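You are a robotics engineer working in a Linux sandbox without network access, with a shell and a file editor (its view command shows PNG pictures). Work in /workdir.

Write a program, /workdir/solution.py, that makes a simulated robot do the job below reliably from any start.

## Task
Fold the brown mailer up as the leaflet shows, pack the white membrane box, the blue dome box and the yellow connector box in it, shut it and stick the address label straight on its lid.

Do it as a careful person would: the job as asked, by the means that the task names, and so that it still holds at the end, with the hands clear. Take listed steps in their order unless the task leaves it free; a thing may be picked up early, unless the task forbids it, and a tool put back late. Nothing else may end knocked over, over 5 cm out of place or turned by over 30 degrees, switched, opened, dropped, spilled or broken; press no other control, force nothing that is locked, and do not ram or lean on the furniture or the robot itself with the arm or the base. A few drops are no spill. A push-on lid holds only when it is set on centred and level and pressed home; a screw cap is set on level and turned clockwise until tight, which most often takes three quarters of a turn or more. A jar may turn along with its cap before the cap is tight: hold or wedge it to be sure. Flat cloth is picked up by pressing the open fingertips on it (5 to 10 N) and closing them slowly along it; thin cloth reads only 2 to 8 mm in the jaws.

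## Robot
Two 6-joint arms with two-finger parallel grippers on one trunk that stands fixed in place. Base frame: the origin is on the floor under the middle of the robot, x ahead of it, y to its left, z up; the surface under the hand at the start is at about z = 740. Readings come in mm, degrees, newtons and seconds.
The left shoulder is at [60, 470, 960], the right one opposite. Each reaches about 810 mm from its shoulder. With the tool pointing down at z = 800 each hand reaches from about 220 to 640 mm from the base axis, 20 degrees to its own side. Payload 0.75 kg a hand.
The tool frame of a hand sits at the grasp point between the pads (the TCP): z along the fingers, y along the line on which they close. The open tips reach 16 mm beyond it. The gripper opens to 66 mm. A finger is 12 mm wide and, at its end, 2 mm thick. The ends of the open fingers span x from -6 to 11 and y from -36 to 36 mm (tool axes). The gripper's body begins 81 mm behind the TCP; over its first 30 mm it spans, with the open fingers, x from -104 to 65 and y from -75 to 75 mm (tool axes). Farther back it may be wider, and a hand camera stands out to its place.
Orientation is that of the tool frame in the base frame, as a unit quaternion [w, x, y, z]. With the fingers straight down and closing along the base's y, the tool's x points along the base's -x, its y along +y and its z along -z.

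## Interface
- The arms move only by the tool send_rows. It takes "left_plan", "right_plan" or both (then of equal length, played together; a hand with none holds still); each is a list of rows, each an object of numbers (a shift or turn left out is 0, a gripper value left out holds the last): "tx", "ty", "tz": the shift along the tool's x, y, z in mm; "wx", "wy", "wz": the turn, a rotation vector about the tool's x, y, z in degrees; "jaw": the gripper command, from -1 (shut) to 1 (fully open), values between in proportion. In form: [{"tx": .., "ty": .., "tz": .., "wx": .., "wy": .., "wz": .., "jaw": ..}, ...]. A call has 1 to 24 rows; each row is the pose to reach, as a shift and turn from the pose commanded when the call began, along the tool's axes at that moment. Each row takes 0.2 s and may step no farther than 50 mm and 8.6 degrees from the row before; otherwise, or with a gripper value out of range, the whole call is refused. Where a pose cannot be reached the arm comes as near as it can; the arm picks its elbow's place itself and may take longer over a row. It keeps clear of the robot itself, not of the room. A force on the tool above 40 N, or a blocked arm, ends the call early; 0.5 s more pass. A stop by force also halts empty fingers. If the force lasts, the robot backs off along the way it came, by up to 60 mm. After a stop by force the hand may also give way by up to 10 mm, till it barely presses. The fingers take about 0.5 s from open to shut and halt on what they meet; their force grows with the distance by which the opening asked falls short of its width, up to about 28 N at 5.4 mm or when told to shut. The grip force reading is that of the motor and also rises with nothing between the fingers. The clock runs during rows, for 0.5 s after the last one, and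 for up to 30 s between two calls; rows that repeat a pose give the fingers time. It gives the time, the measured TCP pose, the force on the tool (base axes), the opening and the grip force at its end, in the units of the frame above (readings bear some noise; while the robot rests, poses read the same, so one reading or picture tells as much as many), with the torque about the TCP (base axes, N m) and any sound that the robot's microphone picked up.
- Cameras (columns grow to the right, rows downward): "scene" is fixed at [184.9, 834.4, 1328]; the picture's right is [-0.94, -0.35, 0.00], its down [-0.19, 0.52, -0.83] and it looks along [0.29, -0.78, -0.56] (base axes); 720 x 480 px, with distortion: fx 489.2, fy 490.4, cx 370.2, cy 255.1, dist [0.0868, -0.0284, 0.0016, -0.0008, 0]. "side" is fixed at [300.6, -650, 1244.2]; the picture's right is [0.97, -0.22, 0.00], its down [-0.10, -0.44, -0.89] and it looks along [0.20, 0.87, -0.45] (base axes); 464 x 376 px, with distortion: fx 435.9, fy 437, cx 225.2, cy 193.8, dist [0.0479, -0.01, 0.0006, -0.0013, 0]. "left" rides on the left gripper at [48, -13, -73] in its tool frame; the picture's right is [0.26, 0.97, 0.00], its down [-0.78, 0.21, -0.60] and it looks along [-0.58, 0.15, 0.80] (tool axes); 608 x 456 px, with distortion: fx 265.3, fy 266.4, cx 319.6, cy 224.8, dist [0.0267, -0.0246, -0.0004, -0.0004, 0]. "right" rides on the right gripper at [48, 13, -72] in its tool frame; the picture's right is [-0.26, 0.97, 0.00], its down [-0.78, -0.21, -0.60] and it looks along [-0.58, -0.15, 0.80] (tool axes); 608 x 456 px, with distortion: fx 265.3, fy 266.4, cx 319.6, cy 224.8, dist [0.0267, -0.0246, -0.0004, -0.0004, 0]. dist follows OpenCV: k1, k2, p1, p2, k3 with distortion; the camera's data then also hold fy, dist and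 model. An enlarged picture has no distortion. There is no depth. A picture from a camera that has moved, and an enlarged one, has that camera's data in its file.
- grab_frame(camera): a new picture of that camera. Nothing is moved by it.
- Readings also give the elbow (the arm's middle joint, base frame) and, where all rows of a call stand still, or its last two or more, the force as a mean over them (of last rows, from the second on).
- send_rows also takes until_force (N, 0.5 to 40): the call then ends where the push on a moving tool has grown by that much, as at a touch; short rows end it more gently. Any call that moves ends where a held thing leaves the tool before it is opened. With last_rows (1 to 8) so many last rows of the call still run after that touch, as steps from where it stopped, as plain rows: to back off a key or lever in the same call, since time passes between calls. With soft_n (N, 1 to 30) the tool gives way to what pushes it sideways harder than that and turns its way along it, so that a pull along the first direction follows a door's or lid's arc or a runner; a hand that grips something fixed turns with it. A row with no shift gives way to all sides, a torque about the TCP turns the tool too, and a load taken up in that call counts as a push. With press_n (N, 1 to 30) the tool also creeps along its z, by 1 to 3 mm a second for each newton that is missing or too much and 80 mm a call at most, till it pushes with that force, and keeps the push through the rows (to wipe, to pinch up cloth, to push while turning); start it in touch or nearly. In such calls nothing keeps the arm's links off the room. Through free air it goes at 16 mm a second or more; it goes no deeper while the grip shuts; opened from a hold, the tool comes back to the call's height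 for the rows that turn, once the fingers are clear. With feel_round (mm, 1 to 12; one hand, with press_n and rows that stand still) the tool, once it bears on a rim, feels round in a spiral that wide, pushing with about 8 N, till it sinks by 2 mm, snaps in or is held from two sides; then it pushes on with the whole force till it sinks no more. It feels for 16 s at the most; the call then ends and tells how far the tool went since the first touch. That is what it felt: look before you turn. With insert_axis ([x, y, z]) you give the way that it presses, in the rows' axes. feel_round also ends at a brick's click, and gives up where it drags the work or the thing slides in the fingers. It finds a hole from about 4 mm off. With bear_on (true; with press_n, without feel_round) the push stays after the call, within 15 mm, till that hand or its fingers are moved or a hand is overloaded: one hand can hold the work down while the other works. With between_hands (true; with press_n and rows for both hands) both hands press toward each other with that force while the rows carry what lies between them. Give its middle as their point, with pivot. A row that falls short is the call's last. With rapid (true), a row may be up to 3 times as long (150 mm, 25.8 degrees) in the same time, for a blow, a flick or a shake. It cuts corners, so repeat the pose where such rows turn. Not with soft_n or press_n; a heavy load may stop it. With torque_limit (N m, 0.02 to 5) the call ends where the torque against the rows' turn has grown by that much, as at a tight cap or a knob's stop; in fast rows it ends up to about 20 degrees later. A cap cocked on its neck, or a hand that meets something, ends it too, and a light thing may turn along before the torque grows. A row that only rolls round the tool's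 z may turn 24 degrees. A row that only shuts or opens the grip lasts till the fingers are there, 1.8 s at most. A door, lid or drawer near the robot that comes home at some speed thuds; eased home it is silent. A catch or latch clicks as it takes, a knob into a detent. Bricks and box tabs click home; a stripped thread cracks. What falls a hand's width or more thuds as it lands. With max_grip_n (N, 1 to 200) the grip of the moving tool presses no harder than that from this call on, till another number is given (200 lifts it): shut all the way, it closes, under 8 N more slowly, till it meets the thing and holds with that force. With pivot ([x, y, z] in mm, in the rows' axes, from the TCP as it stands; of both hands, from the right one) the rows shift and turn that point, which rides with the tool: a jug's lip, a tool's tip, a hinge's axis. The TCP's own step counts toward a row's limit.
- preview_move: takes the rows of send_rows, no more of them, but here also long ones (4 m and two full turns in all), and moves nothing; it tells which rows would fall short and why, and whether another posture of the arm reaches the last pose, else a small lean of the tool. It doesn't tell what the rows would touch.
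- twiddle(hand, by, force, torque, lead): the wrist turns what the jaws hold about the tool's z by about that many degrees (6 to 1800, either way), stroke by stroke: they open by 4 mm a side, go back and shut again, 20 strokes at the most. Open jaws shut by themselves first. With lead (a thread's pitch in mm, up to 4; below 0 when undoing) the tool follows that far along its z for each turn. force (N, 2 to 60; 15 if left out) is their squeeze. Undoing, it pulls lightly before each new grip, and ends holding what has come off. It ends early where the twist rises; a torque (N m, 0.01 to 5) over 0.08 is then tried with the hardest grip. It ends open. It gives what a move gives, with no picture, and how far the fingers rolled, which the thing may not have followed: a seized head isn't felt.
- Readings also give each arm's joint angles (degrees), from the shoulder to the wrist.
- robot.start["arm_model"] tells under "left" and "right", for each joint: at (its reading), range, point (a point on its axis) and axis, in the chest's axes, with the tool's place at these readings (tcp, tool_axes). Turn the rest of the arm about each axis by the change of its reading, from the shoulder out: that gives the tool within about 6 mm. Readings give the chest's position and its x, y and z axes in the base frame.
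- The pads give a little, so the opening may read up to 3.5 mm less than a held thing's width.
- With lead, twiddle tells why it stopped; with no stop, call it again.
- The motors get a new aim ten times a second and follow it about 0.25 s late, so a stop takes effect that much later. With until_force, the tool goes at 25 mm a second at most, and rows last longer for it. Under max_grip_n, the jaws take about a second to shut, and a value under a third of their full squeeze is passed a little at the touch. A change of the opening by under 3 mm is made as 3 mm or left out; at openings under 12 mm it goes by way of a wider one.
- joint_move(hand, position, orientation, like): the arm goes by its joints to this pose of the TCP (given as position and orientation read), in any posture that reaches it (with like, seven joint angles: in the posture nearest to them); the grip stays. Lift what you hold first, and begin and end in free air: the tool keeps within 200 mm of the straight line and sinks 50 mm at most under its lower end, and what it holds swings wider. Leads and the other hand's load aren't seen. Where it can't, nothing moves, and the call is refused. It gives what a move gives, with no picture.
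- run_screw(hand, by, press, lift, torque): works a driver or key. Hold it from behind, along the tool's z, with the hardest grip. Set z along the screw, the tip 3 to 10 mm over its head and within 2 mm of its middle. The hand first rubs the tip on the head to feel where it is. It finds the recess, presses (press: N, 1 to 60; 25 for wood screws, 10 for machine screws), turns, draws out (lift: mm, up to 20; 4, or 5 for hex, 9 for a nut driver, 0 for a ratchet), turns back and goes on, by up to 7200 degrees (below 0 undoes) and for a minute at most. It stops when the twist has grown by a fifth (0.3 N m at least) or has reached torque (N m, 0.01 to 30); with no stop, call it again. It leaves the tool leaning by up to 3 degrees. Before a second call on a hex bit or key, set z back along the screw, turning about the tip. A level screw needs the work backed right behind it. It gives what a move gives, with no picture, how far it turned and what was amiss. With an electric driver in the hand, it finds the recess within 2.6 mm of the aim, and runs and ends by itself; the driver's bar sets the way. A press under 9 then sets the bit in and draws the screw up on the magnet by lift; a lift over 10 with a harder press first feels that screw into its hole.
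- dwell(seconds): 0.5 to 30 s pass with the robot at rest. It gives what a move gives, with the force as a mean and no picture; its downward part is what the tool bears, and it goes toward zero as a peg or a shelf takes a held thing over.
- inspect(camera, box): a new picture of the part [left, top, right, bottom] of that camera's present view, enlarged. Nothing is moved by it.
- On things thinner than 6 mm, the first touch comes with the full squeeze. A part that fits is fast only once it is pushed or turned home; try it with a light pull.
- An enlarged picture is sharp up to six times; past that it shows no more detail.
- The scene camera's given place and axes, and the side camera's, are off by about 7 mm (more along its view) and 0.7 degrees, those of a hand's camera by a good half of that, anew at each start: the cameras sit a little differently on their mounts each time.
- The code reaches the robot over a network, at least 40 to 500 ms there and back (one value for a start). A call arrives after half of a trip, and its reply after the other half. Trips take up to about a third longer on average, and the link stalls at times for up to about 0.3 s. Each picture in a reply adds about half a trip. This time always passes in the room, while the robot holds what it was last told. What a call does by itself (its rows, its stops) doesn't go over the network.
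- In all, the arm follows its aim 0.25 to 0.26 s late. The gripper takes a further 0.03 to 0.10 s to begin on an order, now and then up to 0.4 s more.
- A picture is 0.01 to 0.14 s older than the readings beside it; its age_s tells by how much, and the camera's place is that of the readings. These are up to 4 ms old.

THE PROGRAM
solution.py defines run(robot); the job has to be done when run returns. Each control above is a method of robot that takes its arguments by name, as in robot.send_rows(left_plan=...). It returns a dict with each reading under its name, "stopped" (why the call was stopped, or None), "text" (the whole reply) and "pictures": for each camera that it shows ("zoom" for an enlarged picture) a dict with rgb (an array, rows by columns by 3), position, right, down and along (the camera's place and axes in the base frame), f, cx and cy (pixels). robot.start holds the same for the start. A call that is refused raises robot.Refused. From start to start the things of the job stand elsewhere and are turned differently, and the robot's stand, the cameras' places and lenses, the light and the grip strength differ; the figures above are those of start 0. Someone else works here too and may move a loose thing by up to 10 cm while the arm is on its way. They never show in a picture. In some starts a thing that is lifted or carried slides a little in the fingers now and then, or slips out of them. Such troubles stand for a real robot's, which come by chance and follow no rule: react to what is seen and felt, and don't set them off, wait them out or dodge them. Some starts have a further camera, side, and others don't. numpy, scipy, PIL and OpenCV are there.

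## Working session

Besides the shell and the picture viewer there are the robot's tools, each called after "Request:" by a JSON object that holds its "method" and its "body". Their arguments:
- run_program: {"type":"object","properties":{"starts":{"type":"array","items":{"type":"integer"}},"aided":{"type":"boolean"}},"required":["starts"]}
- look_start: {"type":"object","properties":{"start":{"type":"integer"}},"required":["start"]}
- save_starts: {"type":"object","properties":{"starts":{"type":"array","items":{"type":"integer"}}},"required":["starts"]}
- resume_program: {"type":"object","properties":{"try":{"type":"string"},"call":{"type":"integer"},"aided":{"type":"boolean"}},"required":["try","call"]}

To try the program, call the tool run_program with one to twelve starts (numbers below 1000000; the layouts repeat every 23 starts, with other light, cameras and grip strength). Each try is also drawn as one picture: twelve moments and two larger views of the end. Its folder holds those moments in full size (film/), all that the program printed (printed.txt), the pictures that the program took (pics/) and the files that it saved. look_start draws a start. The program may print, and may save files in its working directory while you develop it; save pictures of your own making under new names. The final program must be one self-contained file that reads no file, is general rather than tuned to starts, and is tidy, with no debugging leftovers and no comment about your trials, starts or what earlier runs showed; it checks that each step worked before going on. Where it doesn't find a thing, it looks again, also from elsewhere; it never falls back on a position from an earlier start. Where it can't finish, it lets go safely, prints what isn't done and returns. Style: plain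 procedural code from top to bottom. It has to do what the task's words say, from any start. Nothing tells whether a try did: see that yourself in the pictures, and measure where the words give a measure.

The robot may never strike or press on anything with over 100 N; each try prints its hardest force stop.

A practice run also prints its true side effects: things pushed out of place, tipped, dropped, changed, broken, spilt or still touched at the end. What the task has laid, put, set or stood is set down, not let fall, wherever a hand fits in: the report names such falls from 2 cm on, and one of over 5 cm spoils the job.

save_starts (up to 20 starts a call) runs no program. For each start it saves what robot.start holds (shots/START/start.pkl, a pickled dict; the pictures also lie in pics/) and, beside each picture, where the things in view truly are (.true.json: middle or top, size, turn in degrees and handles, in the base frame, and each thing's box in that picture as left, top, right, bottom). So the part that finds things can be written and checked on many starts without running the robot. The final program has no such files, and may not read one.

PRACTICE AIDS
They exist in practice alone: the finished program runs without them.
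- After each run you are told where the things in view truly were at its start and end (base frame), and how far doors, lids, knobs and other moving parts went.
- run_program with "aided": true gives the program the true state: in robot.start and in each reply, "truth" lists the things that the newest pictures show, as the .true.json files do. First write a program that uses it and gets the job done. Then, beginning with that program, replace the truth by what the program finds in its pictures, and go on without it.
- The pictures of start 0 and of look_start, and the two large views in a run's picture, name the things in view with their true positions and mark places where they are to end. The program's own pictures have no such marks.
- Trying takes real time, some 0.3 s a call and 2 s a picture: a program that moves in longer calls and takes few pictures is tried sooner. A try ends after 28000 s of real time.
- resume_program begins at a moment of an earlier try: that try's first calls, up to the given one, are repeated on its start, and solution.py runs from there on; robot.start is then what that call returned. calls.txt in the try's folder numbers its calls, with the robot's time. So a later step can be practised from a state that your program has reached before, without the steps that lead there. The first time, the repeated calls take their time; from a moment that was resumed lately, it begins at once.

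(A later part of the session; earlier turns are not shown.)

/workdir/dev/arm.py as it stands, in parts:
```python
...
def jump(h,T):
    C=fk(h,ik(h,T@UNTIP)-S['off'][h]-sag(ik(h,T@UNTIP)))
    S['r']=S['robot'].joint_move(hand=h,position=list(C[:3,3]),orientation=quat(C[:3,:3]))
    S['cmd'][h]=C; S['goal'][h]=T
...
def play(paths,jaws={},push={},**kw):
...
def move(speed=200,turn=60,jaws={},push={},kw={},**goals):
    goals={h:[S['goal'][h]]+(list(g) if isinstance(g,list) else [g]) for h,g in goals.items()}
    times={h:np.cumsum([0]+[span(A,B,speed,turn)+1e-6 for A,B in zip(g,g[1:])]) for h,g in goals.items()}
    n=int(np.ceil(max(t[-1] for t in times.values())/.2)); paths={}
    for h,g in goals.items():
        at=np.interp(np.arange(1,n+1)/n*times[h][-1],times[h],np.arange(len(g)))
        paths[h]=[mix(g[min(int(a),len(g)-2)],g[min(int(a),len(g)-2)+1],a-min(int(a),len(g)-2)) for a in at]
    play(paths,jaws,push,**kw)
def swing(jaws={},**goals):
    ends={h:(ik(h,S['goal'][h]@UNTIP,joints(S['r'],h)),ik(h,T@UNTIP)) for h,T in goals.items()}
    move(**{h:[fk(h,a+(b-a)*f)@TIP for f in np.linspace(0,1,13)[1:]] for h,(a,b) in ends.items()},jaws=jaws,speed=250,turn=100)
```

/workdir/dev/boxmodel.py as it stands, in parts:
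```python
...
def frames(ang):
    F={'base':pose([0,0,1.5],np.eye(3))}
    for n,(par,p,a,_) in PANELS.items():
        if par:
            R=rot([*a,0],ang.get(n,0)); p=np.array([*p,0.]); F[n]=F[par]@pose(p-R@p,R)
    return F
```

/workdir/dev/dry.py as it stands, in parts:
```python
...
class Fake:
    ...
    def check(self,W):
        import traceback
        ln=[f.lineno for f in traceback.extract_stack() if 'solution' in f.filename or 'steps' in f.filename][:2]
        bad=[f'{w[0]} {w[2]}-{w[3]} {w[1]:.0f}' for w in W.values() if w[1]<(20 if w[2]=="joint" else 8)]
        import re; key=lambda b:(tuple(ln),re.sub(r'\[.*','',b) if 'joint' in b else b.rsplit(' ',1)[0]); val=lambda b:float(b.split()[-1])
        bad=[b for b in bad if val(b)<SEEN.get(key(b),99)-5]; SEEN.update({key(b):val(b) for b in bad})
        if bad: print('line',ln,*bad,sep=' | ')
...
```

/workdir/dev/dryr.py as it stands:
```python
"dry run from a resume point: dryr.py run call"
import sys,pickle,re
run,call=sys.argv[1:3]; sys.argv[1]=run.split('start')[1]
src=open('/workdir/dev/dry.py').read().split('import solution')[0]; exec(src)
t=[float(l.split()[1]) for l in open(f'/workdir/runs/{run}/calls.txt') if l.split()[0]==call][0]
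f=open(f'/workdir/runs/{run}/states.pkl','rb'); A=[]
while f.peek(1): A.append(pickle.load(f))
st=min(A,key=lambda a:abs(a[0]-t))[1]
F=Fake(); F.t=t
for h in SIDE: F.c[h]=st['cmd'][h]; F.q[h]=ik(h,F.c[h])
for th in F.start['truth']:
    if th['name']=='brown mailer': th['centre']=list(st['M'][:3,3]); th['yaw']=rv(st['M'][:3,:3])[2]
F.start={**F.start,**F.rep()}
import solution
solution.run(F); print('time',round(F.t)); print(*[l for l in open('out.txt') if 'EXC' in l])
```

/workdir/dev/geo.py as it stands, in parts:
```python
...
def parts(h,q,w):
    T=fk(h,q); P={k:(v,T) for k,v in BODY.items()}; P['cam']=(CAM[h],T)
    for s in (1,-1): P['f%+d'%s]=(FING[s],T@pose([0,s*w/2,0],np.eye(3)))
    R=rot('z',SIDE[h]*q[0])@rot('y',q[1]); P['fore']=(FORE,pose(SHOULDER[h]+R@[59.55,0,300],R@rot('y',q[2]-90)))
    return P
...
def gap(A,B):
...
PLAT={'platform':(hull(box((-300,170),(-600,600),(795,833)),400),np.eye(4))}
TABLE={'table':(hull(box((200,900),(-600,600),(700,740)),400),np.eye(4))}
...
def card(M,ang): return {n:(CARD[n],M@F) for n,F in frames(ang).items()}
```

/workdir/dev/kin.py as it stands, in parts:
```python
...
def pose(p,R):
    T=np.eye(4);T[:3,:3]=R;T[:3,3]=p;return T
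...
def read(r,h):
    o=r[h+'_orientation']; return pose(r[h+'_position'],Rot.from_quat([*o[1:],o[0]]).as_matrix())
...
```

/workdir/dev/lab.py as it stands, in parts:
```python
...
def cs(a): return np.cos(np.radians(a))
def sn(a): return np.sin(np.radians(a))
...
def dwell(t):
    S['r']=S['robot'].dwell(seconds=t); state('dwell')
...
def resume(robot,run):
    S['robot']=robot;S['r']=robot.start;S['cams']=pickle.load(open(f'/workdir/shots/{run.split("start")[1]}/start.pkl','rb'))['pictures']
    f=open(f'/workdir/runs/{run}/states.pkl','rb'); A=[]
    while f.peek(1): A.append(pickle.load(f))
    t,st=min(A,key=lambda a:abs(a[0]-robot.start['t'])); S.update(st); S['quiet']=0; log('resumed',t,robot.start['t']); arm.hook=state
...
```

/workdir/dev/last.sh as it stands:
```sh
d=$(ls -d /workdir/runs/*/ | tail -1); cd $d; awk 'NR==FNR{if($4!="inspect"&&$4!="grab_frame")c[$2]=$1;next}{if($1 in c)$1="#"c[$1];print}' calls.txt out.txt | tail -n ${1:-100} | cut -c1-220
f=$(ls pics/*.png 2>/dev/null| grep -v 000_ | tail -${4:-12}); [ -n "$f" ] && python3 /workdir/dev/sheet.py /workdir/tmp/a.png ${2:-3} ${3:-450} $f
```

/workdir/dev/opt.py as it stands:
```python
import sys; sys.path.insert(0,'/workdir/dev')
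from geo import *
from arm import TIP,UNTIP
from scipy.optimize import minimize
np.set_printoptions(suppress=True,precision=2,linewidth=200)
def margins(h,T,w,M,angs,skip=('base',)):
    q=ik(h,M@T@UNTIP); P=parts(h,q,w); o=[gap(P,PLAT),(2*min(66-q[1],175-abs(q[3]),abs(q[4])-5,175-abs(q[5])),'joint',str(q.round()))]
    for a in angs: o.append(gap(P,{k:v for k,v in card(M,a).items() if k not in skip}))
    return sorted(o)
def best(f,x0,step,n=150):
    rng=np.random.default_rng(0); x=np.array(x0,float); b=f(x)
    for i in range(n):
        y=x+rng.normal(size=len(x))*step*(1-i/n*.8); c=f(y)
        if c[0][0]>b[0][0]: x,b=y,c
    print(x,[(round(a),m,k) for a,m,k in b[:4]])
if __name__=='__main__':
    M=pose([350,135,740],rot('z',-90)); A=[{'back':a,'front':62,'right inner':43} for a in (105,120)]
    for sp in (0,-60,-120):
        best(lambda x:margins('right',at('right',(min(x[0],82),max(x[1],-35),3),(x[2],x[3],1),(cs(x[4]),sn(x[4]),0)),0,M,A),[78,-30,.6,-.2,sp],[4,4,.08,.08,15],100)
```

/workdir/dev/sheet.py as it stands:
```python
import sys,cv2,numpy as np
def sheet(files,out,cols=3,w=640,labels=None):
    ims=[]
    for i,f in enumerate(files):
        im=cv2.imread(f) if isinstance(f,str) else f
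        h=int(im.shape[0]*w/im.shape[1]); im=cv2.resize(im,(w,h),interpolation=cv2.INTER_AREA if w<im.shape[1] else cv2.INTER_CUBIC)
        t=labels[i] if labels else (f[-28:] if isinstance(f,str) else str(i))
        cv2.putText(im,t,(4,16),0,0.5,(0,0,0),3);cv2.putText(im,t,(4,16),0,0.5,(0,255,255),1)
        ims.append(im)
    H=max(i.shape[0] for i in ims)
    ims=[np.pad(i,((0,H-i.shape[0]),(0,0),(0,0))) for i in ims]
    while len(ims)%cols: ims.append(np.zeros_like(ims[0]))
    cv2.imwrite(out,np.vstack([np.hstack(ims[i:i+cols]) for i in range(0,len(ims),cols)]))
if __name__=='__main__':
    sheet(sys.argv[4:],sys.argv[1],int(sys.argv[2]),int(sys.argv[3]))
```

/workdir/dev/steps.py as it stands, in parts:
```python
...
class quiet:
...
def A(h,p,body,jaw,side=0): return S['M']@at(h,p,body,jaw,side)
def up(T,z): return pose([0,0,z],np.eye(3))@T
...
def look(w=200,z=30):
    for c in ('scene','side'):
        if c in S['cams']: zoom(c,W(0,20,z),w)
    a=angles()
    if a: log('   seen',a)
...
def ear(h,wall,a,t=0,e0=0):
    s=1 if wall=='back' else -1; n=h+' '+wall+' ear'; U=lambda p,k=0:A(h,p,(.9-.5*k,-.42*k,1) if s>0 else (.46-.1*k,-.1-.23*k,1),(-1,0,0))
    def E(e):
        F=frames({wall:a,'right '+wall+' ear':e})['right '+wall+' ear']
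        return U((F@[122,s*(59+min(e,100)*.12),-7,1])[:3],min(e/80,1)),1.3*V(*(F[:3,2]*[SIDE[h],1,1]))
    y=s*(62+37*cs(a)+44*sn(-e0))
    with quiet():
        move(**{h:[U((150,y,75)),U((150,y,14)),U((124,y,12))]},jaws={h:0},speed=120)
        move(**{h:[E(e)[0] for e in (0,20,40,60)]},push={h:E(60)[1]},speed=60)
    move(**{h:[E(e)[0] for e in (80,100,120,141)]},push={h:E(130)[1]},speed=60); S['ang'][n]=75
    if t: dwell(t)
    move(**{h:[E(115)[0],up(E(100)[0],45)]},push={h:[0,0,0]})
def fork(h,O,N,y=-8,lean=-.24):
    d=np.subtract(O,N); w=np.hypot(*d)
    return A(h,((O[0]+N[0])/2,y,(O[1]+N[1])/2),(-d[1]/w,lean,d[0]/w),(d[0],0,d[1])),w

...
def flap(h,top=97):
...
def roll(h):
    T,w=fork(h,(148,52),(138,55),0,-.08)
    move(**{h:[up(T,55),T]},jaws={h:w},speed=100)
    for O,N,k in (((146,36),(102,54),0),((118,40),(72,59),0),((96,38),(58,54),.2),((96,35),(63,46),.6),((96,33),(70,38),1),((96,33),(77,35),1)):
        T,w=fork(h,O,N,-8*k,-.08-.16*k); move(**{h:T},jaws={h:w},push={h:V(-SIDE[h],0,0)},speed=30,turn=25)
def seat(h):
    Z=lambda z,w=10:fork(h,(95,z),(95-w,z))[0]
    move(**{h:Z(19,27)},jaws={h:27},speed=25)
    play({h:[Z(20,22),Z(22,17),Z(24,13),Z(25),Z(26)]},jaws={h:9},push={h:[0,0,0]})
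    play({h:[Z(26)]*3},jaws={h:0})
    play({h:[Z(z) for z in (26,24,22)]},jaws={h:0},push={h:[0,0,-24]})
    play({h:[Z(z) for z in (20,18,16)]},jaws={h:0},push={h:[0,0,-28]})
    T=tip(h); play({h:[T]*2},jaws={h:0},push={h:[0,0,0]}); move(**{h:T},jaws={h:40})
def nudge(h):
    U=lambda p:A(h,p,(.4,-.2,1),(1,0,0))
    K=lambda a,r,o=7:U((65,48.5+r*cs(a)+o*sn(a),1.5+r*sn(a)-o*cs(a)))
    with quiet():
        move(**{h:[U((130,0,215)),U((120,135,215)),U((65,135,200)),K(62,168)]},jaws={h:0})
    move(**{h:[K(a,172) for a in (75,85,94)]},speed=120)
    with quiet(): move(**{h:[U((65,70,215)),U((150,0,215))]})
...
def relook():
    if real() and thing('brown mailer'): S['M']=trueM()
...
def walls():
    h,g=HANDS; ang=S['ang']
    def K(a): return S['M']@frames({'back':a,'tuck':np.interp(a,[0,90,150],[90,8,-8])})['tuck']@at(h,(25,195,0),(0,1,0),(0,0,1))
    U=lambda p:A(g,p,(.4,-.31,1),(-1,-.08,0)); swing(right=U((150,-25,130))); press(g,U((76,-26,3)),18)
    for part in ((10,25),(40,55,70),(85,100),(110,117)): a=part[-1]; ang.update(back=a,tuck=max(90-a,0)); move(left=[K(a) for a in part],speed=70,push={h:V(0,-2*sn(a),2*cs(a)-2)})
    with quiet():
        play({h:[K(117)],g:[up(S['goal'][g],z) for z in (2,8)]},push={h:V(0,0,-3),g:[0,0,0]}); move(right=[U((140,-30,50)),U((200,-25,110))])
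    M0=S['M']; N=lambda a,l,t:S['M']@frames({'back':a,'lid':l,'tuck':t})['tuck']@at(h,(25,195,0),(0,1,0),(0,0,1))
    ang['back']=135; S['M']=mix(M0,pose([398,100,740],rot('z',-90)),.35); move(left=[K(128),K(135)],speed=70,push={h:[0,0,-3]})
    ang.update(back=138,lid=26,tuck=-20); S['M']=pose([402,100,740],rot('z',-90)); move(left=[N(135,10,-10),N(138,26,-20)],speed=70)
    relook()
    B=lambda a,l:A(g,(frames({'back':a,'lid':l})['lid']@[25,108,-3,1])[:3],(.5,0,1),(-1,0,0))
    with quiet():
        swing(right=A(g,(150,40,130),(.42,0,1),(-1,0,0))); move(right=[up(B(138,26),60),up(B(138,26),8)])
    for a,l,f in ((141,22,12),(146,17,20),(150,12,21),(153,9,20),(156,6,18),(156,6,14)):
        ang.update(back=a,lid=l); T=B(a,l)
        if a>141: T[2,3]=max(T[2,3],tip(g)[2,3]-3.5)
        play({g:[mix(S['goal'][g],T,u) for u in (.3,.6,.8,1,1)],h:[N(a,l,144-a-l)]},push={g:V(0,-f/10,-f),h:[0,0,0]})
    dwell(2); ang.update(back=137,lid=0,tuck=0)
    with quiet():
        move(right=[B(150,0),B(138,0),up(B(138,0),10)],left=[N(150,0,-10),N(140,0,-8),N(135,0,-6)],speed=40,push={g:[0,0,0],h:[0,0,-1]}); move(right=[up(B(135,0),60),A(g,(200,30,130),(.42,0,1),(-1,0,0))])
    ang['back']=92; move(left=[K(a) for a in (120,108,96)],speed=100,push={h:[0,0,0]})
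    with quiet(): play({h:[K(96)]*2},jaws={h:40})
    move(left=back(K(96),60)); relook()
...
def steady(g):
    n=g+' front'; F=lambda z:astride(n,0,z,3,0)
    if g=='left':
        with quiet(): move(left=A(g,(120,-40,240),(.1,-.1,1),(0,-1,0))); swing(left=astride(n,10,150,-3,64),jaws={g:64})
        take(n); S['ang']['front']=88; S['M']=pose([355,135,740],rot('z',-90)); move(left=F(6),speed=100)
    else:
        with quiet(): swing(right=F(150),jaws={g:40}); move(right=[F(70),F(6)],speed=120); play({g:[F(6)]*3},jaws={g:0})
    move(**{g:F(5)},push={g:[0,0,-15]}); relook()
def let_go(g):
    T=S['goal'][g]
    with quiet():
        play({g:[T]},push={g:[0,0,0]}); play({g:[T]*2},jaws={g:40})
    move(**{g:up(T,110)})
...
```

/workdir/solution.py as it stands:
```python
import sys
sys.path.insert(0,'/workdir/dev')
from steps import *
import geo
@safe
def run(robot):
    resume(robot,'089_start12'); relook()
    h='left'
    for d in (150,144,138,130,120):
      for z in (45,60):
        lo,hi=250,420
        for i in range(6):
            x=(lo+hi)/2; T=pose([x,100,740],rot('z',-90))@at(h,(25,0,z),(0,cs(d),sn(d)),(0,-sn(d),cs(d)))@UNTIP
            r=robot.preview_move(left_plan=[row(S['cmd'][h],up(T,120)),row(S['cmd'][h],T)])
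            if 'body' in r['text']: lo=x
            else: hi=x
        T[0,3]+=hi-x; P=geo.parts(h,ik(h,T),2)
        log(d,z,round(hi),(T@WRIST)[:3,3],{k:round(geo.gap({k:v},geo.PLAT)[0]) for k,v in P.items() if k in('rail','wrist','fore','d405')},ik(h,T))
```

Request:
{"method": "resume_program", "body": {"try": "089_start12", "call": 109, "aided": true}}

```text
start 12: the program ran to its end; ended at 182 s after 60 calls; force stops 0; side effects: pk box flap is still touched; picture: runs/092_start12/film.png
truly, at the start (base frame, mm): brown mailer middle [395.0, 18.0, 741.0], turned -88.0 degrees; white membrane box middle [310.0, 208.0, 748.0], turned -102.0 degrees; brown mailer inside top [399.0, 18.0, 743.0], turned -88.0 degrees; blue dome box middle [494.0, 276.0, 748.0], turned -14.0 degrees; yellow connector box middle [623.0, 177.0, 748.0], turned -95.0 degrees; address label middle [299.0, -358.0, 815.0], turned -80.0 degrees; brown mailer right front ear middle [328.0, -95.0, 741.0], turned to -0.0 degrees (shut 90.0, open 0.0); brown mailer right outer wall middle [400.0, -100.0, 741.0], turned to -0.0 degrees (shut 90.0, open 0.0); brown mailer right wall top middle [401.0, -128.0, 741.0], turned to 0.0 degrees (shut 90.0, open 0.0); brown mailer right inner wall middle [402.0, -155.0, 741.0], turned to 0.0 degrees (shut 90.0, open 0.0); brown mailer front wall middle [322.0, 15.0, 741.0], turned to 0.0 degrees (shut 90.0, open 0.0); brown mailer right back ear middle [471.0, -90.0, 741.0], turned to 0.0 degrees (shut 90.0, open 0.0); brown mailer back wall middle [468.0, 21.0, 741.0], turned to -0.0 degrees (shut 90.0, open 0.0); brown mailer left inner wall middle [388.0, 191.0, 741.0], turned to 0.0 degrees (shut 90.0, open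 0.0); brown mailer left wall top middle [389.0, 164.0, 741.0], turned to 0.0 degrees (shut 90.0, open 0.0); brown mailer right lid wing middle [544.0, -76.0, 741.0], turned to 0.0 degrees (shut 90.0, open 0.0)
truly, at the end (base frame, mm): brown mailer middle [349.0, 137.0, 741.0], turned -91.0 degrees; white membrane box middle [490.0, 432.0, 748.0], turned -90.0 degrees; brown mailer inside top [353.0, 137.0, 743.0], turned -91.0 degrees; blue dome box middle [578.0, 420.0, 748.0], turned 1.0 degrees; yellow connector box middle [623.0, 177.0, 748.0], turned -95.0 degrees; address label middle [299.0, -358.0, 815.0], turned -80.0 degrees; brown mailer tuck flap middle [541.0, 133.0, 763.0], turned to 86.9 degrees (shut 90.0, open 0.0); brown mailer lid middle [494.0, 134.0, 742.0], turned to 0.5 degrees (shut 90.0, open 0.0); brown mailer left lid wing middle [496.0, 234.0, 742.0], turned to 0.7 degrees (shut 90.0, open 0.0); brown mailer back wall middle [422.0, 135.0, 741.0], turned to -0.0 degrees (shut 90.0, open 0.0); brown mailer right lid wing middle [493.0, 35.0, 742.0], turned to 0.7 degrees (shut 90.0, open 0.0); brown mailer left back ear middle [423.0, 246.0, 742.0], turned to 0.7 degrees (shut 90.0, open 0.0); brown mailer right back ear middle [419.0, 25.0, 742.0], turned to 0.9 degrees (shut 90.0, open 0.0); brown mailer left outer wall middle [351.0, 255.0, 742.0], turned to 0.0 degrees (shut 90.0, open 0.0); brown mailer left wall top middle [352.0, 283.0, 742.0], turned to 0.5 degrees (shut 90.0, open 0.0); brown mailer right outer wall middle [347.0, 19.0, 742.0], turned to 0.0 degrees (shut 90.0, open 0.0)
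truly, parts that move: brown mailer right front ear turns from 90 (shut) to 0 (open) degrees: -0 at the start, -0 to -0 on the way, -0 at the end; brown mailer right outer wall turns from 90 (shut) to 0 (open) degrees: -0 at the start, -0 to -0 on the way, 0 at the end; brown mailer right wall top turns from 90 (shut) to 0 (open) degrees: 0 at the start, 0 to 0 on the way, 0 at the end; brown mailer right inner wall turns from 90 (shut) to 0 (open) degrees: 0 at the start, 0 to 0 on the way, 0 at the end; brown mailer front wall turns from 90 (shut) to 0 (open) degrees: 0 at the start, 0 to 0 on the way, 0 at the end; brown mailer right back ear turns from 90 (shut) to 0 (open) degrees: 0 at the start, 0 to 0.9 on the way, 0.9 at the end; brown mailer back wall turns from 90 (shut) to 0 (open) degrees: -0 at the start, -0 to -0 on the way, -0 at the end; brown mailer left inner wall turns from 90 (shut) to 0 (open) degrees: 0 at the start, 0 to 0 on the way, 0 at the end
```

```bash
cd /workdir && bash dev/last.sh 70
```

```text
resumed 178.7 178.7
150 45 343 [155.6 121.0 893.1] {'rail': 38, 'd405': 30, 'wrist': 14, 'fore': 32} [ 74.7  37.4 116.4 -88.9  56.7  59.3]
150 60 316 [129.1 121.0 908.1] {'rail': 11, 'd405': 16, 'wrist': 15, 'fore': 47} [ 78.8  34.2 118.4 -84.6  58.6  58.1]
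144 45 316 [141.4 121.0 912.1] {'rail': 11, 'd405': 18, 'wrist': 15, 'fore': 51} [ 76.9  33.8 118.0 -81.6  52.8  54.6]
144 60 316 [141.4 121.0 927.1] {'rail': 11, 'd405': 27, 'wrist': 30, 'fore': 66} [ 76.9  31.2 118.4 -80.0  53.1  51.9]
138 45 314 [153.0 121.0 929.7] {'rail': 10, 'd405': 27, 'wrist': 29, 'fore': 68} [ 75.1  31.0 117.7 -75.7  47.8  47.5]
138 60 314 [153.0 121.0 944.7] {'rail': 10, 'd405': 35, 'wrist': 44, 'fore': 83} [ 75.1  28.6 118.0 -73.7  48.4  44.6]
130 45 311 [172.1 121.0 950.7] {'rail': 11, 'd405': 39, 'wrist': 46, 'fore': 89} [ 72.2  28.2 116.7 -65.5  42.3  35.6]
130 60 303 [164.1 121.0 965.7] {'rail': 5, 'd405': 42, 'wrist': 61, 'fore': 103} [ 73.4  25.6 117.3 -62.9  43.8  33.3]
120 45 292 [184.4 121.0 972.3] {'rail': 6, 'd405': 44, 'wrist': 66, 'fore': 110} [ 70.4  25.3 115.8 -48.7  38.8  19.2]
120 60 253 [144.5 121.0 987.3] {'rail': 6, 'd405': 52, 'wrist': 81, 'fore': 125} [ 76.4  21.6 118.3 -46.1  42.4  21.9]
```

```bash
cd /workdir && sed -i 's/if w\[1\]<(20 if w\[2\]=="joint" else 8)/if w[1]<(20 if w[2]=="joint" else 25 if w[3]=="platform" else 8)/' dev/dry.py && sed -i 's/pose(\[402,100,740\]/pose([418,100,740]/; s/pose(\[398,100,740\],rot(.z.,-90)),.35)/pose([418,100,740],rot("z",-90)),.4)/' dev/steps.py && cp runs/091_start12/solution.py . && python3 dev/dryr.py 089_start12 109
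```

```text
line | [7, 216] | left rail-tuck 1
line | [7, 216] | right motor-right wing 7
line | [7, 229] | left wrist-platform 23
line | [7, 232] | right cam-tuck -7 | right joint-[52.0 62.0 48.0 20.0 54.0 42.0] 16
line | [8, 241] | left rail-lid -12
line | [9, 61] | right rail-right wing 4
line | [10, 62] | right d405-tuck 6
line | [12, 83] | right rail-right inner -11
line | [12, 84] | right rail-right inner -9 | right joint-[  66.0   62.0   37.0  -14.0   84.0 -113.0] 16
line | [13, 106] | right joint-[  49.0   61.0   13.0    6.0   83.0 -133.0] 4
line | [13, 93] | right cam-right wing 6
line | [13, 99] | right cam-right wing 7
line | [13, 100] | right rail-right inner 7
line | [13, 101] | right rail-right inner -6
time 302
```

Request:
{"method": "resume_program", "body": {"try": "089_start12", "call": 109, "aided": true}}

```text
start 12: the program ran to its end; ended at 312 s after 85 calls; force stops 0; side effects: pk box is still touched; pk box front is still touched; picture: runs/093_start12/film.png
truly, at the start (base frame, mm): brown mailer middle [395.0, 18.0, 741.0], turned -88.0 degrees; white membrane box middle [310.0, 208.0, 748.0], turned -102.0 degrees; brown mailer inside top [399.0, 18.0, 743.0], turned -88.0 degrees; blue dome box middle [494.0, 276.0, 748.0], turned -14.0 degrees; yellow connector box middle [623.0, 177.0, 748.0], turned -95.0 degrees; address label middle [299.0, -358.0, 815.0], turned -80.0 degrees; brown mailer right front ear middle [328.0, -95.0, 741.0], turned to -0.0 degrees (shut 90.0, open 0.0); brown mailer right outer wall middle [400.0, -100.0, 741.0], turned to -0.0 degrees (shut 90.0, open 0.0); brown mailer right wall top middle [401.0, -128.0, 741.0], turned to 0.0 degrees (shut 90.0, open 0.0);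 brown mailer right inner wall middle [402.0, -155.0, 741.0], turned to 0.0 degrees (shut 90.0, open 0.0); brown mailer front wall middle [322.0, 15.0, 741.0], turned to 0.0 degrees (shut 90.0, open 0.0); brown mailer right back ear middle [471.0, -90.0, 741.0], turned to 0.0 degrees (shut 90.0, open 0.0); brown mailer back wall middle [468.0, 21.0, 741.0], turned to -0.0 degrees (shut 90.0, open 0.0); brown mailer left inner wall middle [388.0, 191.0, 741.0], turned to 0.0 degrees (shut 90.0, open 0.0); brown mailer left wall top middle [389.0, 164.0, 741.0], turned to 0.0 degrees (shut 90.0, open 0.0); brown mailer right lid wing middle [544.0, -76.0, 741.0], turned to 0.0 degrees (shut 90.0, open 0.0)
truly, at the end (base frame, mm): brown mailer middle [352.0, 132.0, 741.0], turned -92.0 degrees; white membrane box middle [490.0, 432.0, 748.0], turned -90.0 degrees; brown mailer inside top [356.0, 132.0, 743.0], turned -92.0 degrees; blue dome box middle [578.0, 420.0, 748.0], turned 1.0 degrees; yellow connector box middle [623.0, 177.0, 748.0], turned -95.0 degrees; address label middle [299.0, -358.0, 815.0], turned -80.0 degrees; brown mailer left front ear middle [309.0, 245.0, 765.0], turned to 0.2 degrees (shut 90.0, open 0.0); brown mailer front wall middle [304.0, 134.0, 766.0], turned to 91.8 degrees (shut 90.0, open 0.0); brown mailer right inner wall middle [348.0, 31.0, 796.0], turned to 64.7 degrees (shut 90.0, open 0.0); brown mailer left outer wall middle [357.0, 250.0, 742.0], turned to 0.4 degrees (shut 90.0, open 0.0); brown mailer right lid wing middle [409.0, 30.0, 837.0], turned to -1.4 degrees (shut 90.0, open 0.0); brown mailer right wall top middle [347.0, 9.0, 784.0], turned to 40.2 degrees (shut 90.0, open 0.0); brown mailer right front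 ear middle [321.0, 43.0, 764.0], turned to 89.0 degrees (shut 90.0, open 0.0); brown mailer right outer wall middle [347.0, 24.0, 761.0], turned to 51.7 degrees (shut 90.0, open 0.0); brown mailer left wall top middle [358.0, 278.0, 742.0], turned to 0.4 degrees (shut 90.0, open 0.0); brown mailer left inner wall middle [359.0, 299.0, 758.0], turned to 42.1 degrees (shut 90.0, open 0.0)
truly, parts that move: brown mailer right front ear turns from 90 (shut) to 0 (open) degrees: -0 at the start, -0 to 167.6 on the way, 89 at the end; brown mailer right outer wall turns from 90 (shut) to 0 (open) degrees: -0 at the start, -0.1 to 90 on the way, 51.7 at the end; brown mailer right wall top turns from 90 (shut) to 0 (open) degrees: 0 at the start, -1.7 to 90.6 on the way, 40.2 at the end; brown mailer right inner wall turns from 90 (shut) to 0 (open) degrees: 0 at the start, 0 to 111.5 on the way, 64.7 at the end; brown mailer front wall turns from 90 (shut) to 0 (open) degrees: 0 at the start, 0 to 92.3 on the way, 91.8 at the end; brown mailer right back ear turns from 90 (shut) to 0 (open) degrees: 0 at the start, -72.5 to 0.9 on the way, -54.6 at the end; brown mailer back wall turns from 90 (shut) to 0 (open) degrees: -0 at the start, -0 to 160.6 on the way, 92.4 at the end; brown mailer left inner wall turns from 90 (shut) to 0 (open) degrees: 0 at the start, 0 to 42.2 on the way, 42.1 at the end
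```

```bash
cd /workdir && bash dev/last.sh 80 3 450 6 | tail -n +10
```

```text
#124 7 r24,-2,36 e-1,-3,-2 w0/15 F-2,-4,12 l-27,-84,58 e-2,-1,-3 w2/20 F2 417,101,741,-88,0 bw=143 l=20 rbe=-12
#125 7 r25,-4,33 e-0,-3,-2 w0/16 F4,2,22 l-27,-86,55 e-2,-1,-3 w2/20 F-2 bw=148 l=16 rbe=-23
#126 7 r24,-6,31 e-1,-3,-1 w0/16 F2,-0,20 l-27,-87,55 e-2,0,-2 w2/20 F-5 bw=150 l=12 rbe=-33
#127 7 r25,-7,28 e-0,-3,-2 w0/15 F1,-2,24 l-27,-88,53 e-2,-0,-1 w2/20 F-3 bw=155 fw=63 l=6 rbe=-49 tf=-17
#128 7 r25,-9,24 e-0,-4,-4 w0/15 F2,3,17 l-26,-90,49 e-1,-1,-3 w2/20 F-3 bw=160 fw=56 l=1 rbe=-70
#129 7 r24,-9,24 e-1,-4,-4 w0/16 F1,-1,14 l-26,-89,50 e-1,-0,-2 w2/20 F-6 rbe=-72
#130 7 dwell r24,-9,24 e-1,-4,-4 w0/16 F0,-0,15 l-27,-89,50 e-2,-0,-1 w2/20 F-6 l=-1
#133 7 l-25,33,146 e0,1,-1 w2/20 F-1 426,100,742,-89,1 bw=96 l=3 lbe=-40 rbe=-40 tf=3
#135 7 l-24,1,201 e2,0,-1 w40/0 F-1 426,99,741,-89,0
#141 8 l-55,-48,5 e-0,-1,0 w16/0 F-2,3,21 425,100,741,-89,0 bw=94 fw=84
#142 8 l-56,-50,5 e-1,-1,-2 w2/20 F-1 425,100,742,-90,0 fw=90
#143 8 l-55,-48,6 e0,0,-1 w2/20 F1 356,134,743,-91,1 bw=89 fw=91
#144 8 l-56,-50,4 e-1,-1,-2 w2/20 F-1,1,12 354,136,741,-91,0
#147 9 r68,23,26 e-1,-1,1 w0/15 F1
#148 9 dwell r67,23,27 e-2,-1,2 w0/15 F1
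#149 9 r92,14,65 e1,-2,-5 w0/16 F-2
#152 10 r69,-22,27 e-1,2,2 w0/15 F2 356,137,742,-90,0 rfe=167
#153 10 dwell r68,-22,27 e-1,1,2 w0/15 F2 356,137,741,-90,0
#154 10 r93,-16,68 e2,0,-2 w0/15 F-1 rfe=96
   seen rfe=95
#157 11 r191,-6,108 e1,2,-2 w0/15 F-2
#158 11 r168,-8,115 e-0,1,-1 w0/15 F0
#160 12 r149,-8,13 e-1,0,2 w2/20 F2 356,136,742,-90,0 riw=77 rwt=5
#161 12 r101,-8,68 e3,-0,-1 w2/20 F-3,-8,-1 356,136,741,-90,0 fw=92 rbe=-50 riw=8 row=81 rwt=-2
#165 12 r101,-7,48 e-0,1,1 w3/8 F3 rbe=-47 row=79
#166 12 r130,-8,32 e-1,0,-1 w3/20 F1 355,136,742,-90,0 rbe=-40 riw=11 row=40 rwt=52
#167 12 r141,-8,8 e-1,0,0 w3/20 F4 355,136,741,-90,0 row=6 rwt=90
#168 12 dwell r141,-7,7 e-1,1,-1 w3/20 F3
#169 12 r98,-7,51 e2,1,-2 w2/20 F-4,-10,-2 356,136,741,-90,0 rbe=-51 riw=5 row=83 rwt=13
#170 12 dwell r97,-7,51 e1,1,-2 w2/20 F-4,-10,-1 356,136,742,-90,0
#173 12 r124,-9,113 e-2,-1,-1 w40/0 F-2 356,136,741,-90,0 bw=85 riw=20 row=44 rwt=39
#175 13 r65,43,170 e0,-0,-4 w0/16 F6,7,1 356,136,742,-90,0 bw=93 rlw=-4
#177 13 r149,0,49 e1,0,-3 w11/0 F1 356,136,741,-90,0 rbe=-40 rlw=-2
#178 13 r146,0,36 e-0,0,0 w48/0 F2 riw=40 row=62 rwt=60
#179 13 r117,0,40 e-2,0,0 w51/0 F2 riw=44 row=69 rwt=57
#180 13 r96,1,39 e0,3,1 w42/1 F-3,-8,3 rbe=-59 row=84 rwt=53
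#181 13 r96,1,38 e1,6,3 w35/1 F2 rbe=-56 riw=47 rwt=61
#182 13 r83,-1,40 e0,7,5 w27/1 F4 rbe=-51 riw=56 rwt=71
#183 13 r86,-1,39 e-1,7,5 w18/2 F1 rbe=-54 rfe=92 riw=69 row=87 rwt=78
#184 13 r81,-4,25 e-0,4,6 w26/2 F-3,-8,4 rbe=-52 rfe=89 riw=72 rwt=79
#185 13 r90,-9,23 e-0,-1,-3 w8/19 F1 353,134,742,-92,0 rbe=-59 riw=111 row=90 rwt=69 stopped: stopped in row 5 (right hand): the held thing left the tool; the commanded pose is now the stopped in row 5 (right hand): the 
#186 13 l-54,-51,4 e-0,-2,-2 w2/20 F1,-0,16 r90,-10,23 e0,-2,-3 w8/19 F-4
#187 13 r91,-10,24 e1,-2,-2 w8/20 F-0 352,133,742,-92,0 rbe=-53
#188 13 r91,-10,18 e1,-2,-4 w9/20 F1,4,25
#189 13 r92,-13,3 e2,-5,-13 w9/20 F2,6,21 352,132,741,-92,0 rbe=-55
#190 13 r92,-13,3 e-0,-0,-0 w8/20 F0,2,8 352,132,742,-92,0
#191 13 r95,-12,3 e2,0,0 w39/0 F4 352,132,741,-92,0 riw=100 row=89 rwt=66
#192 13 r95,-16,98 e1,-3,-5 w40/0 F-2 riw=65 row=52 rwt=40
```

```bash
cd /workdir && python3 - <<'E'
s=open('/workdir/dev/steps.py').read()
a=s.index("    y=s*(62+37*cs(a)"); b=s.index("def fork(")
s=s[:a]+'''    y=s*(62+44*sn(-e0))
    with quiet():
        move(**{h:[U((150,y,75)),U((140,y,20)),E(e0-8)[0]]},jaws={h:0},speed=120)
        move(**{h:[E(e)[0] for e in range(e0,61,20)]},push={h:E(60)[1]},speed=60)
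    move(**{h:[E(e)[0] for e in (80,100,115,130)]},push={h:E(130)[1]},speed=60); S['ang'][n]=85
    if t: dwell(t)
    move(**{h:[E(110)[0],up(E(95)[0],45)]},push={h:[0,0,0]})
'''+s[b:]
s=s.replace("(153,9,20),(156,6,18),(156,6,14)","(152,10,19),(152,10,16)")
open('/workdir/dev/steps.py','w').write(s)
E
cat > solution.py <<'E'
import sys
sys.path.insert(0,'/workdir/dev')
from steps import *
@safe
def run(robot):
    resume(robot,'093_start12'); relook()
    for h,g in (HANDS[::-1],HANDS):
        if h=='left':
            move(left=A(h,(150,-60,170),(.3,-.2,1),(0,-1,0))); swing(left=A(h,(190,20,150),(.5,0,1),(-1,0,0))); steady(g)
        ear(h,'back',88,1,-40); relook()
        ear(h,'front',88,1,0); relook()
        with quiet(): move(**{h:A(h,(190,-8,110),(.4,-.1,1),(-1,0,0))}); swing(**{h:A(h,(200,-8,110),(.2,-.2,1),(1,0,0),33)})
        flap(h); relook(); look(130)
        if h=='right': nudge(h); relook()
        roll(h); seat(h); move(**{h:up(tip(h),100)}); S['ang'].update({h+' '+n:90 for n in ('outer','top','inner')}); let_go(g); look(130); relook()
        for k in HANDS: jump(k,S['goal'][k])
E
python3 dev/dryr.py 093_start12 144
```

```text
line | [10, 60] | right rail-table -1
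line | [10, 61] | right rail-right wing 4
line | [13, 83] | right rail-right inner -11
line | [13, 84] | right rail-right inner -9 | right joint-[  66.0   62.0   37.0  -14.0   84.0 -113.0] 16
line | [14, 106] | right joint-[  49.0   61.0   13.0    6.0   83.0 -133.0] 4
line | [15, 93] | right cam-right wing 6
line | [15, 99] | right cam-right wing 7
line | [15, 100] | right rail-right inner 7
line | [15, 101] | right rail-right inner -6
line | [9] | left joint-[ 33.0 -16.0 136.0  11.0  42.0 298.0] -245
line | [10, 60] | left rail-table -1
line | [10, 61] | left rail-left wing 4
line | [10, 62] | left joint-[ 38.0  21.0 131.0 125.0   4.0 -90.0] 7
line | [10, 64] | left joint-[ 35.0  11.0 134.0  38.0   7.0  -6.0] 14
line | [11, 61] | left joint-[ 34.0  17.0 139.0  87.0   9.0 -55.0] 18
line | [11, 62] | left joint-[ 42.0  18.0 135.0  61.0   3.0 -21.0] 6
line | [13, 74] | left joint-[  27.0   17.0  138.0   26.0   11.0 -179.0] -9
line | [13, 75] | left joint-[  29.0   17.0  137.0   17.0   11.0 -168.0] 15
line | [13, 79] | left joint-[  31.0   13.0  136.0   22.0   16.0 -168.0] 15
line | [13, 83] | left rail-left inner -11
line | [13, 84] | left rail-left inner -6
line | [15, 91] | left joint-[  25.0   13.0  131.0   28.0   28.0 -178.0] -6
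line | [15, 93] | left joint-[  25.0   15.0  131.0   44.0   26.0 -192.0] -35
line | [15, 93] | left cam-left wing 6
line | [15, 99] | left cam-left wing 7
line | [15, 100] | left rail-left inner 7
line | [15, 101] | left rail-left inner 1
time 389
```

```bash
cd /workdir && python3 - <<'E'
s=open('/workdir/dev/steps.py').read()
s=s.replace("s*(59+min(e,100)*.12),-7,1])[:3],min(e/80,1))","s*(61+np.clip(e,0,100)*.1),-7,1])[:3],np.clip(e/80,0,1))")
s=s.replace("play({g:[F(6)]*3},jaws={g:0})\n","play({g:[F(6)]*3},jaws={g:0})\n        S['M']=pose([360,50,740],rot('z',-90)); move(right=F(6),speed=100)\n")
open('/workdir/dev/steps.py','w').write(s)
s=open('/workdir/solution.py').read()
s=s.replace("move(left=A(h,(150,-60,170),(.3,-.2,1),(0,-1,0))); swing(left=A(h,(190,20,150)","move(left=A(h,(170,-60,150),(.2,-.1,1),(0,1,0))); swing(left=A(h,(210,-20,150)")
open('/workdir/solution.py','w').write(s)
E
python3 dev/dryr.py 093_start12 144
```

```text
line | [10, 61] | right rail-right wing 5
line | [13, 83] | right rail-right inner -11
line | [13, 84] | right rail-right inner -9 | right joint-[  66.0   62.0   37.0  -14.0   84.0 -113.0] 16
line | [14, 106] | right joint-[  49.0   61.0   13.0    6.0   83.0 -133.0] 4
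line | [15, 93] | right cam-right wing 6
line | [15, 99] | right cam-right wing 7
line | [15, 100] | right rail-right inner 7
line | [15, 101] | right rail-right inner -6
line | [10, 61] | left rail-left wing 5
line | [10, 62] | left joint-[ 46.0  26.0 121.0 -21.0   3.0  63.0] 7
line | [11, 61] | left joint-[ 46.0  22.0 127.0  32.0   7.0  12.0] 14
line | [11, 62] | left joint-[ 49.0  24.0 123.0  -5.0   7.0  51.0] 14
line | [13, 83] | left rail-left inner -11
line | [13, 84] | left rail-left inner -7
line | [15, 93] | left joint-[  37.0   21.0  120.0   36.0   25.0 -172.0] 6
line | [15, 93] | left cam-left wing 6
line | [15, 99] | left cam-left wing 7
line | [15, 100] | left rail-left inner 7
line | [15, 101] | left rail-left inner -2
time 388
```

```bash
cd /workdir && cat > dev/o2.py <<'E'
from opt import *
wall=sys.argv[1]; s=1 if wall=='back' else -1
ST={'right':pose([355,135,740],rot('z',-90)),'left':pose([360,50,740],rot('z',-90))}
def holder(h):
    g='left' if h=='right' else 'right'; x,k=(55,.2) if g=='left' else (50,.25)
    return parts(g,ik(g,ST[h]@at(g,(x,-48.5,6),(k,.05,1),(0,1,0))@UNTIP),2)
H={h:holder(h) for h in ST}
def f(x):
    o=[]
    for h in ST:
        for e in ((-45,0,30,60,90,130) if s>0 else (0,60,130)):
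            k=np.clip(e/80,0,1); p=x[:3]*(1-k)+x[3:]*k
            F=frames({wall:88,'right '+wall+' ear':e})['right '+wall+' ear']
            T=at(h,(F@[122,s*(61+np.clip(e,0,100)*.1),-7,1])[:3],(p[0],p[1],1),(cs(p[2]),sn(p[2]),0))
            q=ik(h,ST[h]@T@UNTIP); P=parts(h,q,0); C=card(ST[h],{'back':94,'lid':3,'front':90,h+' inner':50,h+' '+wall+' ear':e})
            C={n:v for n,v in C.items() if 'ear' not in n and n not in('base',wall)}
            o+=[(a,h+str(e)+b,c) for a,b,c in (gap(P,C),gap(P,H[h]),(gap(P,PLAT)[0]-15,'plat',''),gap({n:v for n,v in P.items() if n[:2] not in('f+','f-')},TABLE),(min(2*(68-q[1]),175-abs(q[3]),abs(q[4]),175-abs(q[5])),'joint',str(q.round())))]
    return sorted(o)
for x0 in eval(sys.argv[2]): best(f,x0,[.1,.08,15]*2,60)
E
(time python3 dev/o2.py back "[(.9,0,180,.85,-.3,180),(.9,0,180,.1,-.4,180)]") 2>&1 | head -3 & python3 dev/o2.py front "[(.46,0,180,.7,-.1,150),(.2,0,0,.2,-.1,0)]"; wait
```

```text
[  0.33  -0.05 171.66   0.65  -0.37 184.55] [(10, 'right0f-1', 'right outer'), (10, 'left0f+1', 'left outer'), (11, 'right130joint', '[63. 43. 89. -8. 11. 60.]'), (12, 'left130joint', '[ 47.  25. 127. 137.  12. -99.]')]
[ -0.06   0.03 -32.83   0.09  -0.23  -0.67] [(11, 'left0f+1', 'left outer'), (11, 'right0f-1', 'right outer'), (11, 'right130plat', ''), (12, 'left60cam', 'left wing')]
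[  0.86   0.1  158.84   0.72  -0.36 193.51] [(6, 'left-45cam', 'left wing'), (7, 'right30f-1', 'right inner'), (7, 'left30f+1', 'left inner'), (7, 'right0f-1', 'right inner')]
[  0.85   0.06 151.79   0.57  -0.49 170.94] [(5, 'right30rail', 'right wing'), (5, 'left30rail', 'left wing'), (5, 'left60rail', 'left wing'), (5, 'right60rail', 'right wing')]
```

```bash
cd /workdir && python3 - <<'E'
s=open('/workdir/dev/steps.py').read()
s=s.replace("(.9-.5*k,-.42*k,1) if s>0 else (.46-.1*k,-.1-.23*k,1),(-1,0,0))","(.82,.05-.38*k,1),sph(160+30*k,90)) if s>0 else A(h,p,(.1,-.1-.17*k,1),(1,0,0))")
s=s.replace("U((150,y,75)),U((140,y,20))","U((150,y,80)),U((135,y,22))")
open('/workdir/dev/steps.py','w').write(s)
s=open('/workdir/solution.py').read()
s=s.replace("""        ear(h,'front',88,1,0); relook()
""","").replace("        flap(h)","        ear(h,'front',88,1,0); relook()\n        flap(h)").replace("(190,-8,110),(.4,-.1,1)","(170,-20,110),(.6,0,1)").replace("(200,-8,110),(.2,-.2,1),(1,0,0),33","(170,-45,110),(.1,-.1,1),(1,0,0)")
open('/workdir/solution.py','w').write(s)
E
python3 dev/dryr.py 093_start12 144
```

```text
line | [10, 60] | right cam-right wing 6
line | [10, 61] | right rail-right wing 7
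line | [10, 62] | right joint-[ 56.0  43.0  92.0  62.0  10.0 -21.0] 19
line | [12, 60] | right d405-platform 18
line | [12, 61] | right d405-platform 18
line | [12, 62] | right d405-platform 22
line | [13, 83] | right rail-right inner -11
line | [13, 84] | right rail-right inner -9 | right joint-[  66.0   62.0   37.0  -14.0   84.0 -113.0] 16
line | [14, 106] | right joint-[  49.0   61.0   13.0    6.0   83.0 -133.0] 4
line | [15, 93] | right cam-right wing 6
line | [15, 99] | right cam-right wing 7
line | [15, 100] | right rail-right inner 7
line | [15, 101] | right rail-right inner -6
line | [10, 60] | left cam-left wing 6
line | [10, 61] | left rail-left wing 7
line | [12, 60] | left d405-platform 18
line | [12, 61] | left d405-platform 21
line | [13, 83] | left rail-left inner -11
line | [13, 84] | left rail-left inner -7
line | [15, 93] | left joint-[  37.0   21.0  120.0   36.0   25.0 -172.0] 6
line | [15, 93] | left cam-left wing 6
line | [15, 99] | left cam-left wing 7
line | [15, 100] | left rail-left inner 7
line | [15, 101] | left rail-left inner -2
time 387
```

```bash
cd /workdir && sed -i 's/pose(\[360,50,740\]/pose([367,40,740]/; s/pose(\[355,135,740\],rot(.z.,-90)); move(left=F(6)/pose([364,132,740],rot("z",-90)); move(left=F(6)/; s/U((120,135,215)),U((65,135,200)),K(62,168)/U((120,115,215)),U((65,115,205)),K(70,170)/; s/for a in (75,85,94)/for a in (78,86,94)/' dev/steps.py; python3 dev/dryr.py 093_start12 144 | grep -v "inner\|wing"
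```

```text
line | [10, 62] | right joint-[ 56.0  43.0  92.0  62.0  10.0 -21.0] 19
line | [12, 60] | right d405-platform 18
line | [12, 61] | right d405-platform 18
line | [12, 62] | right d405-platform 22
line | [14, 106] | right joint-[  52.0   61.0   22.0    5.0   74.0 -131.0] 19
line | [12, 60] | left d405-platform 18
line | [15, 93] | left joint-[  38.0   23.0  117.0   34.0   26.0 -170.0] 10
time 386
```

Request:
{"method": "resume_program", "body": {"try": "093_start12", "call": 144, "aided": true}}

```text
start 12: the program ran to its end; ended at 324 s after 64 calls; force stops 0; side effects: pk box front is still touched; pk box right dust is still touched; pk box left side is still touched; picture: runs/094_start12/film.png
truly, at the start (base frame, mm): brown mailer middle [395.0, 18.0, 741.0], turned -88.0 degrees; white membrane box middle [310.0, 208.0, 748.0], turned -102.0 degrees; brown mailer inside top [399.0, 18.0, 743.0], turned -88.0 degrees; blue dome box middle [494.0, 276.0, 748.0], turned -14.0 degrees; yellow connector box middle [623.0, 177.0, 748.0], turned -95.0 degrees; address label middle [299.0, -358.0, 815.0], turned -80.0 degrees; brown mailer right front ear middle [328.0, -95.0, 741.0], turned to -0.0 degrees (shut 90.0, open 0.0); brown mailer right outer wall middle [400.0, -100.0, 741.0], turned to -0.0 degrees (shut 90.0, open 0.0); brown mailer right wall top middle [401.0, -128.0, 741.0], turned to 0.0 degrees (shut 90.0, open 0.0); brown mailer right inner wall middle [402.0, -155.0, 741.0], turned to 0.0 degrees (shut 90.0, open 0.0); brown mailer front wall middle [322.0, 15.0, 741.0], turned to 0.0 degrees (shut 90.0, open 0.0); brown mailer right back ear middle [471.0, -90.0, 741.0], turned to 0.0 degrees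 (shut 90.0, open 0.0); brown mailer back wall middle [468.0, 21.0, 741.0], turned to -0.0 degrees (shut 90.0, open 0.0); brown mailer left inner wall middle [388.0, 191.0, 741.0], turned to 0.0 degrees (shut 90.0, open 0.0); brown mailer left wall top middle [389.0, 164.0, 741.0], turned to 0.0 degrees (shut 90.0, open 0.0); brown mailer right lid wing middle [544.0, -76.0, 741.0], turned to 0.0 degrees (shut 90.0, open 0.0)
truly, at the end (base frame, mm): brown mailer middle [353.0, 77.0, 780.0], turned -62.0 degrees; white membrane box middle [490.0, 432.0, 748.0], turned -90.0 degrees; brown mailer inside top [354.0, 77.0, 784.0], turned -62.0 degrees; blue dome box middle [578.0, 420.0, 748.0], turned 1.0 degrees; yellow connector box middle [623.0, 177.0, 748.0], turned -95.0 degrees; address label middle [299.0, -358.0, 815.0], turned -80.0 degrees; brown mailer right front ear middle [356.0, -44.0, 750.0], turned to 23.7 degrees (shut 90.0, open 0.0); brown mailer left outer wall middle [298.0, 181.0, 780.0], turned to 0.3 degrees (shut 90.0, open 0.0); brown mailer left wall top middle [285.0, 206.0, 780.0], turned to -0.9 degrees (shut 90.0, open 0.0); brown mailer left back ear middle [327.0, 183.0, 844.0], turned to -39.3 degrees (shut 90.0, open 0.0); brown mailer front wall middle [305.0, 52.0, 742.0], turned to 51.4 degrees (shut 90.0, open 0.0); brown mailer left inner wall middle [265.0, 219.0, 790.0], turned to 42.1 degrees (shut 90.0, open 0.0); brown mailer right outer wall middle [407.0, -28.0, 780.0], turned to 1.9 degrees (shut 90.0, open 0.0); brown mailer right back ear middle [399.0, -10.0, 824.0], turned to 66.0 degrees (shut 90.0, open 0.0); brown mailer right wall top middle [418.0, -53.0, 782.0], turned to 36.8 degrees (shut 90.0, open 0.0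); brown mailer right inner wall middle [409.0, -75.0, 796.0], turned to 19.0 degrees (shut 90.0, open 0.0)
truly, parts that move: brown mailer right front ear turns from 90 (shut) to 0 (open) degrees: -0 at the start, -0 to 82.5 on the way, 23.7 at the end; brown mailer right outer wall turns from 90 (shut) to 0 (open) degrees: -0 at the start, -0.1 to 5.8 on the way, 1.9 at the end; brown mailer right wall top turns from 90 (shut) to 0 (open) degrees: 0 at the start, 0 to 89.4 on the way, 36.8 at the end; brown mailer right inner wall turns from 90 (shut) to 0 (open) degrees: 0 at the start, -4.1 to 80.1 on the way, 19 at the end; brown mailer front wall turns from 90 (shut) to 0 (open) degrees: 0 at the start, 0 to 92.9 on the way, 51.4 at the end; brown mailer right back ear turns from 90 (shut) to 0 (open) degrees: 0 at the start, -72.5 to 124.7 on the way, 66 at the end; brown mailer back wall turns from 90 (shut) to 0 (open) degrees: -0 at the start, -0 to 160.6 on the way, 84.2 at the end; brown mailer left inner wall turns from 90 (shut) to 0 (open) degrees: 0 at the start, 0 to 42.2 on the way, 42.1 at the end
```

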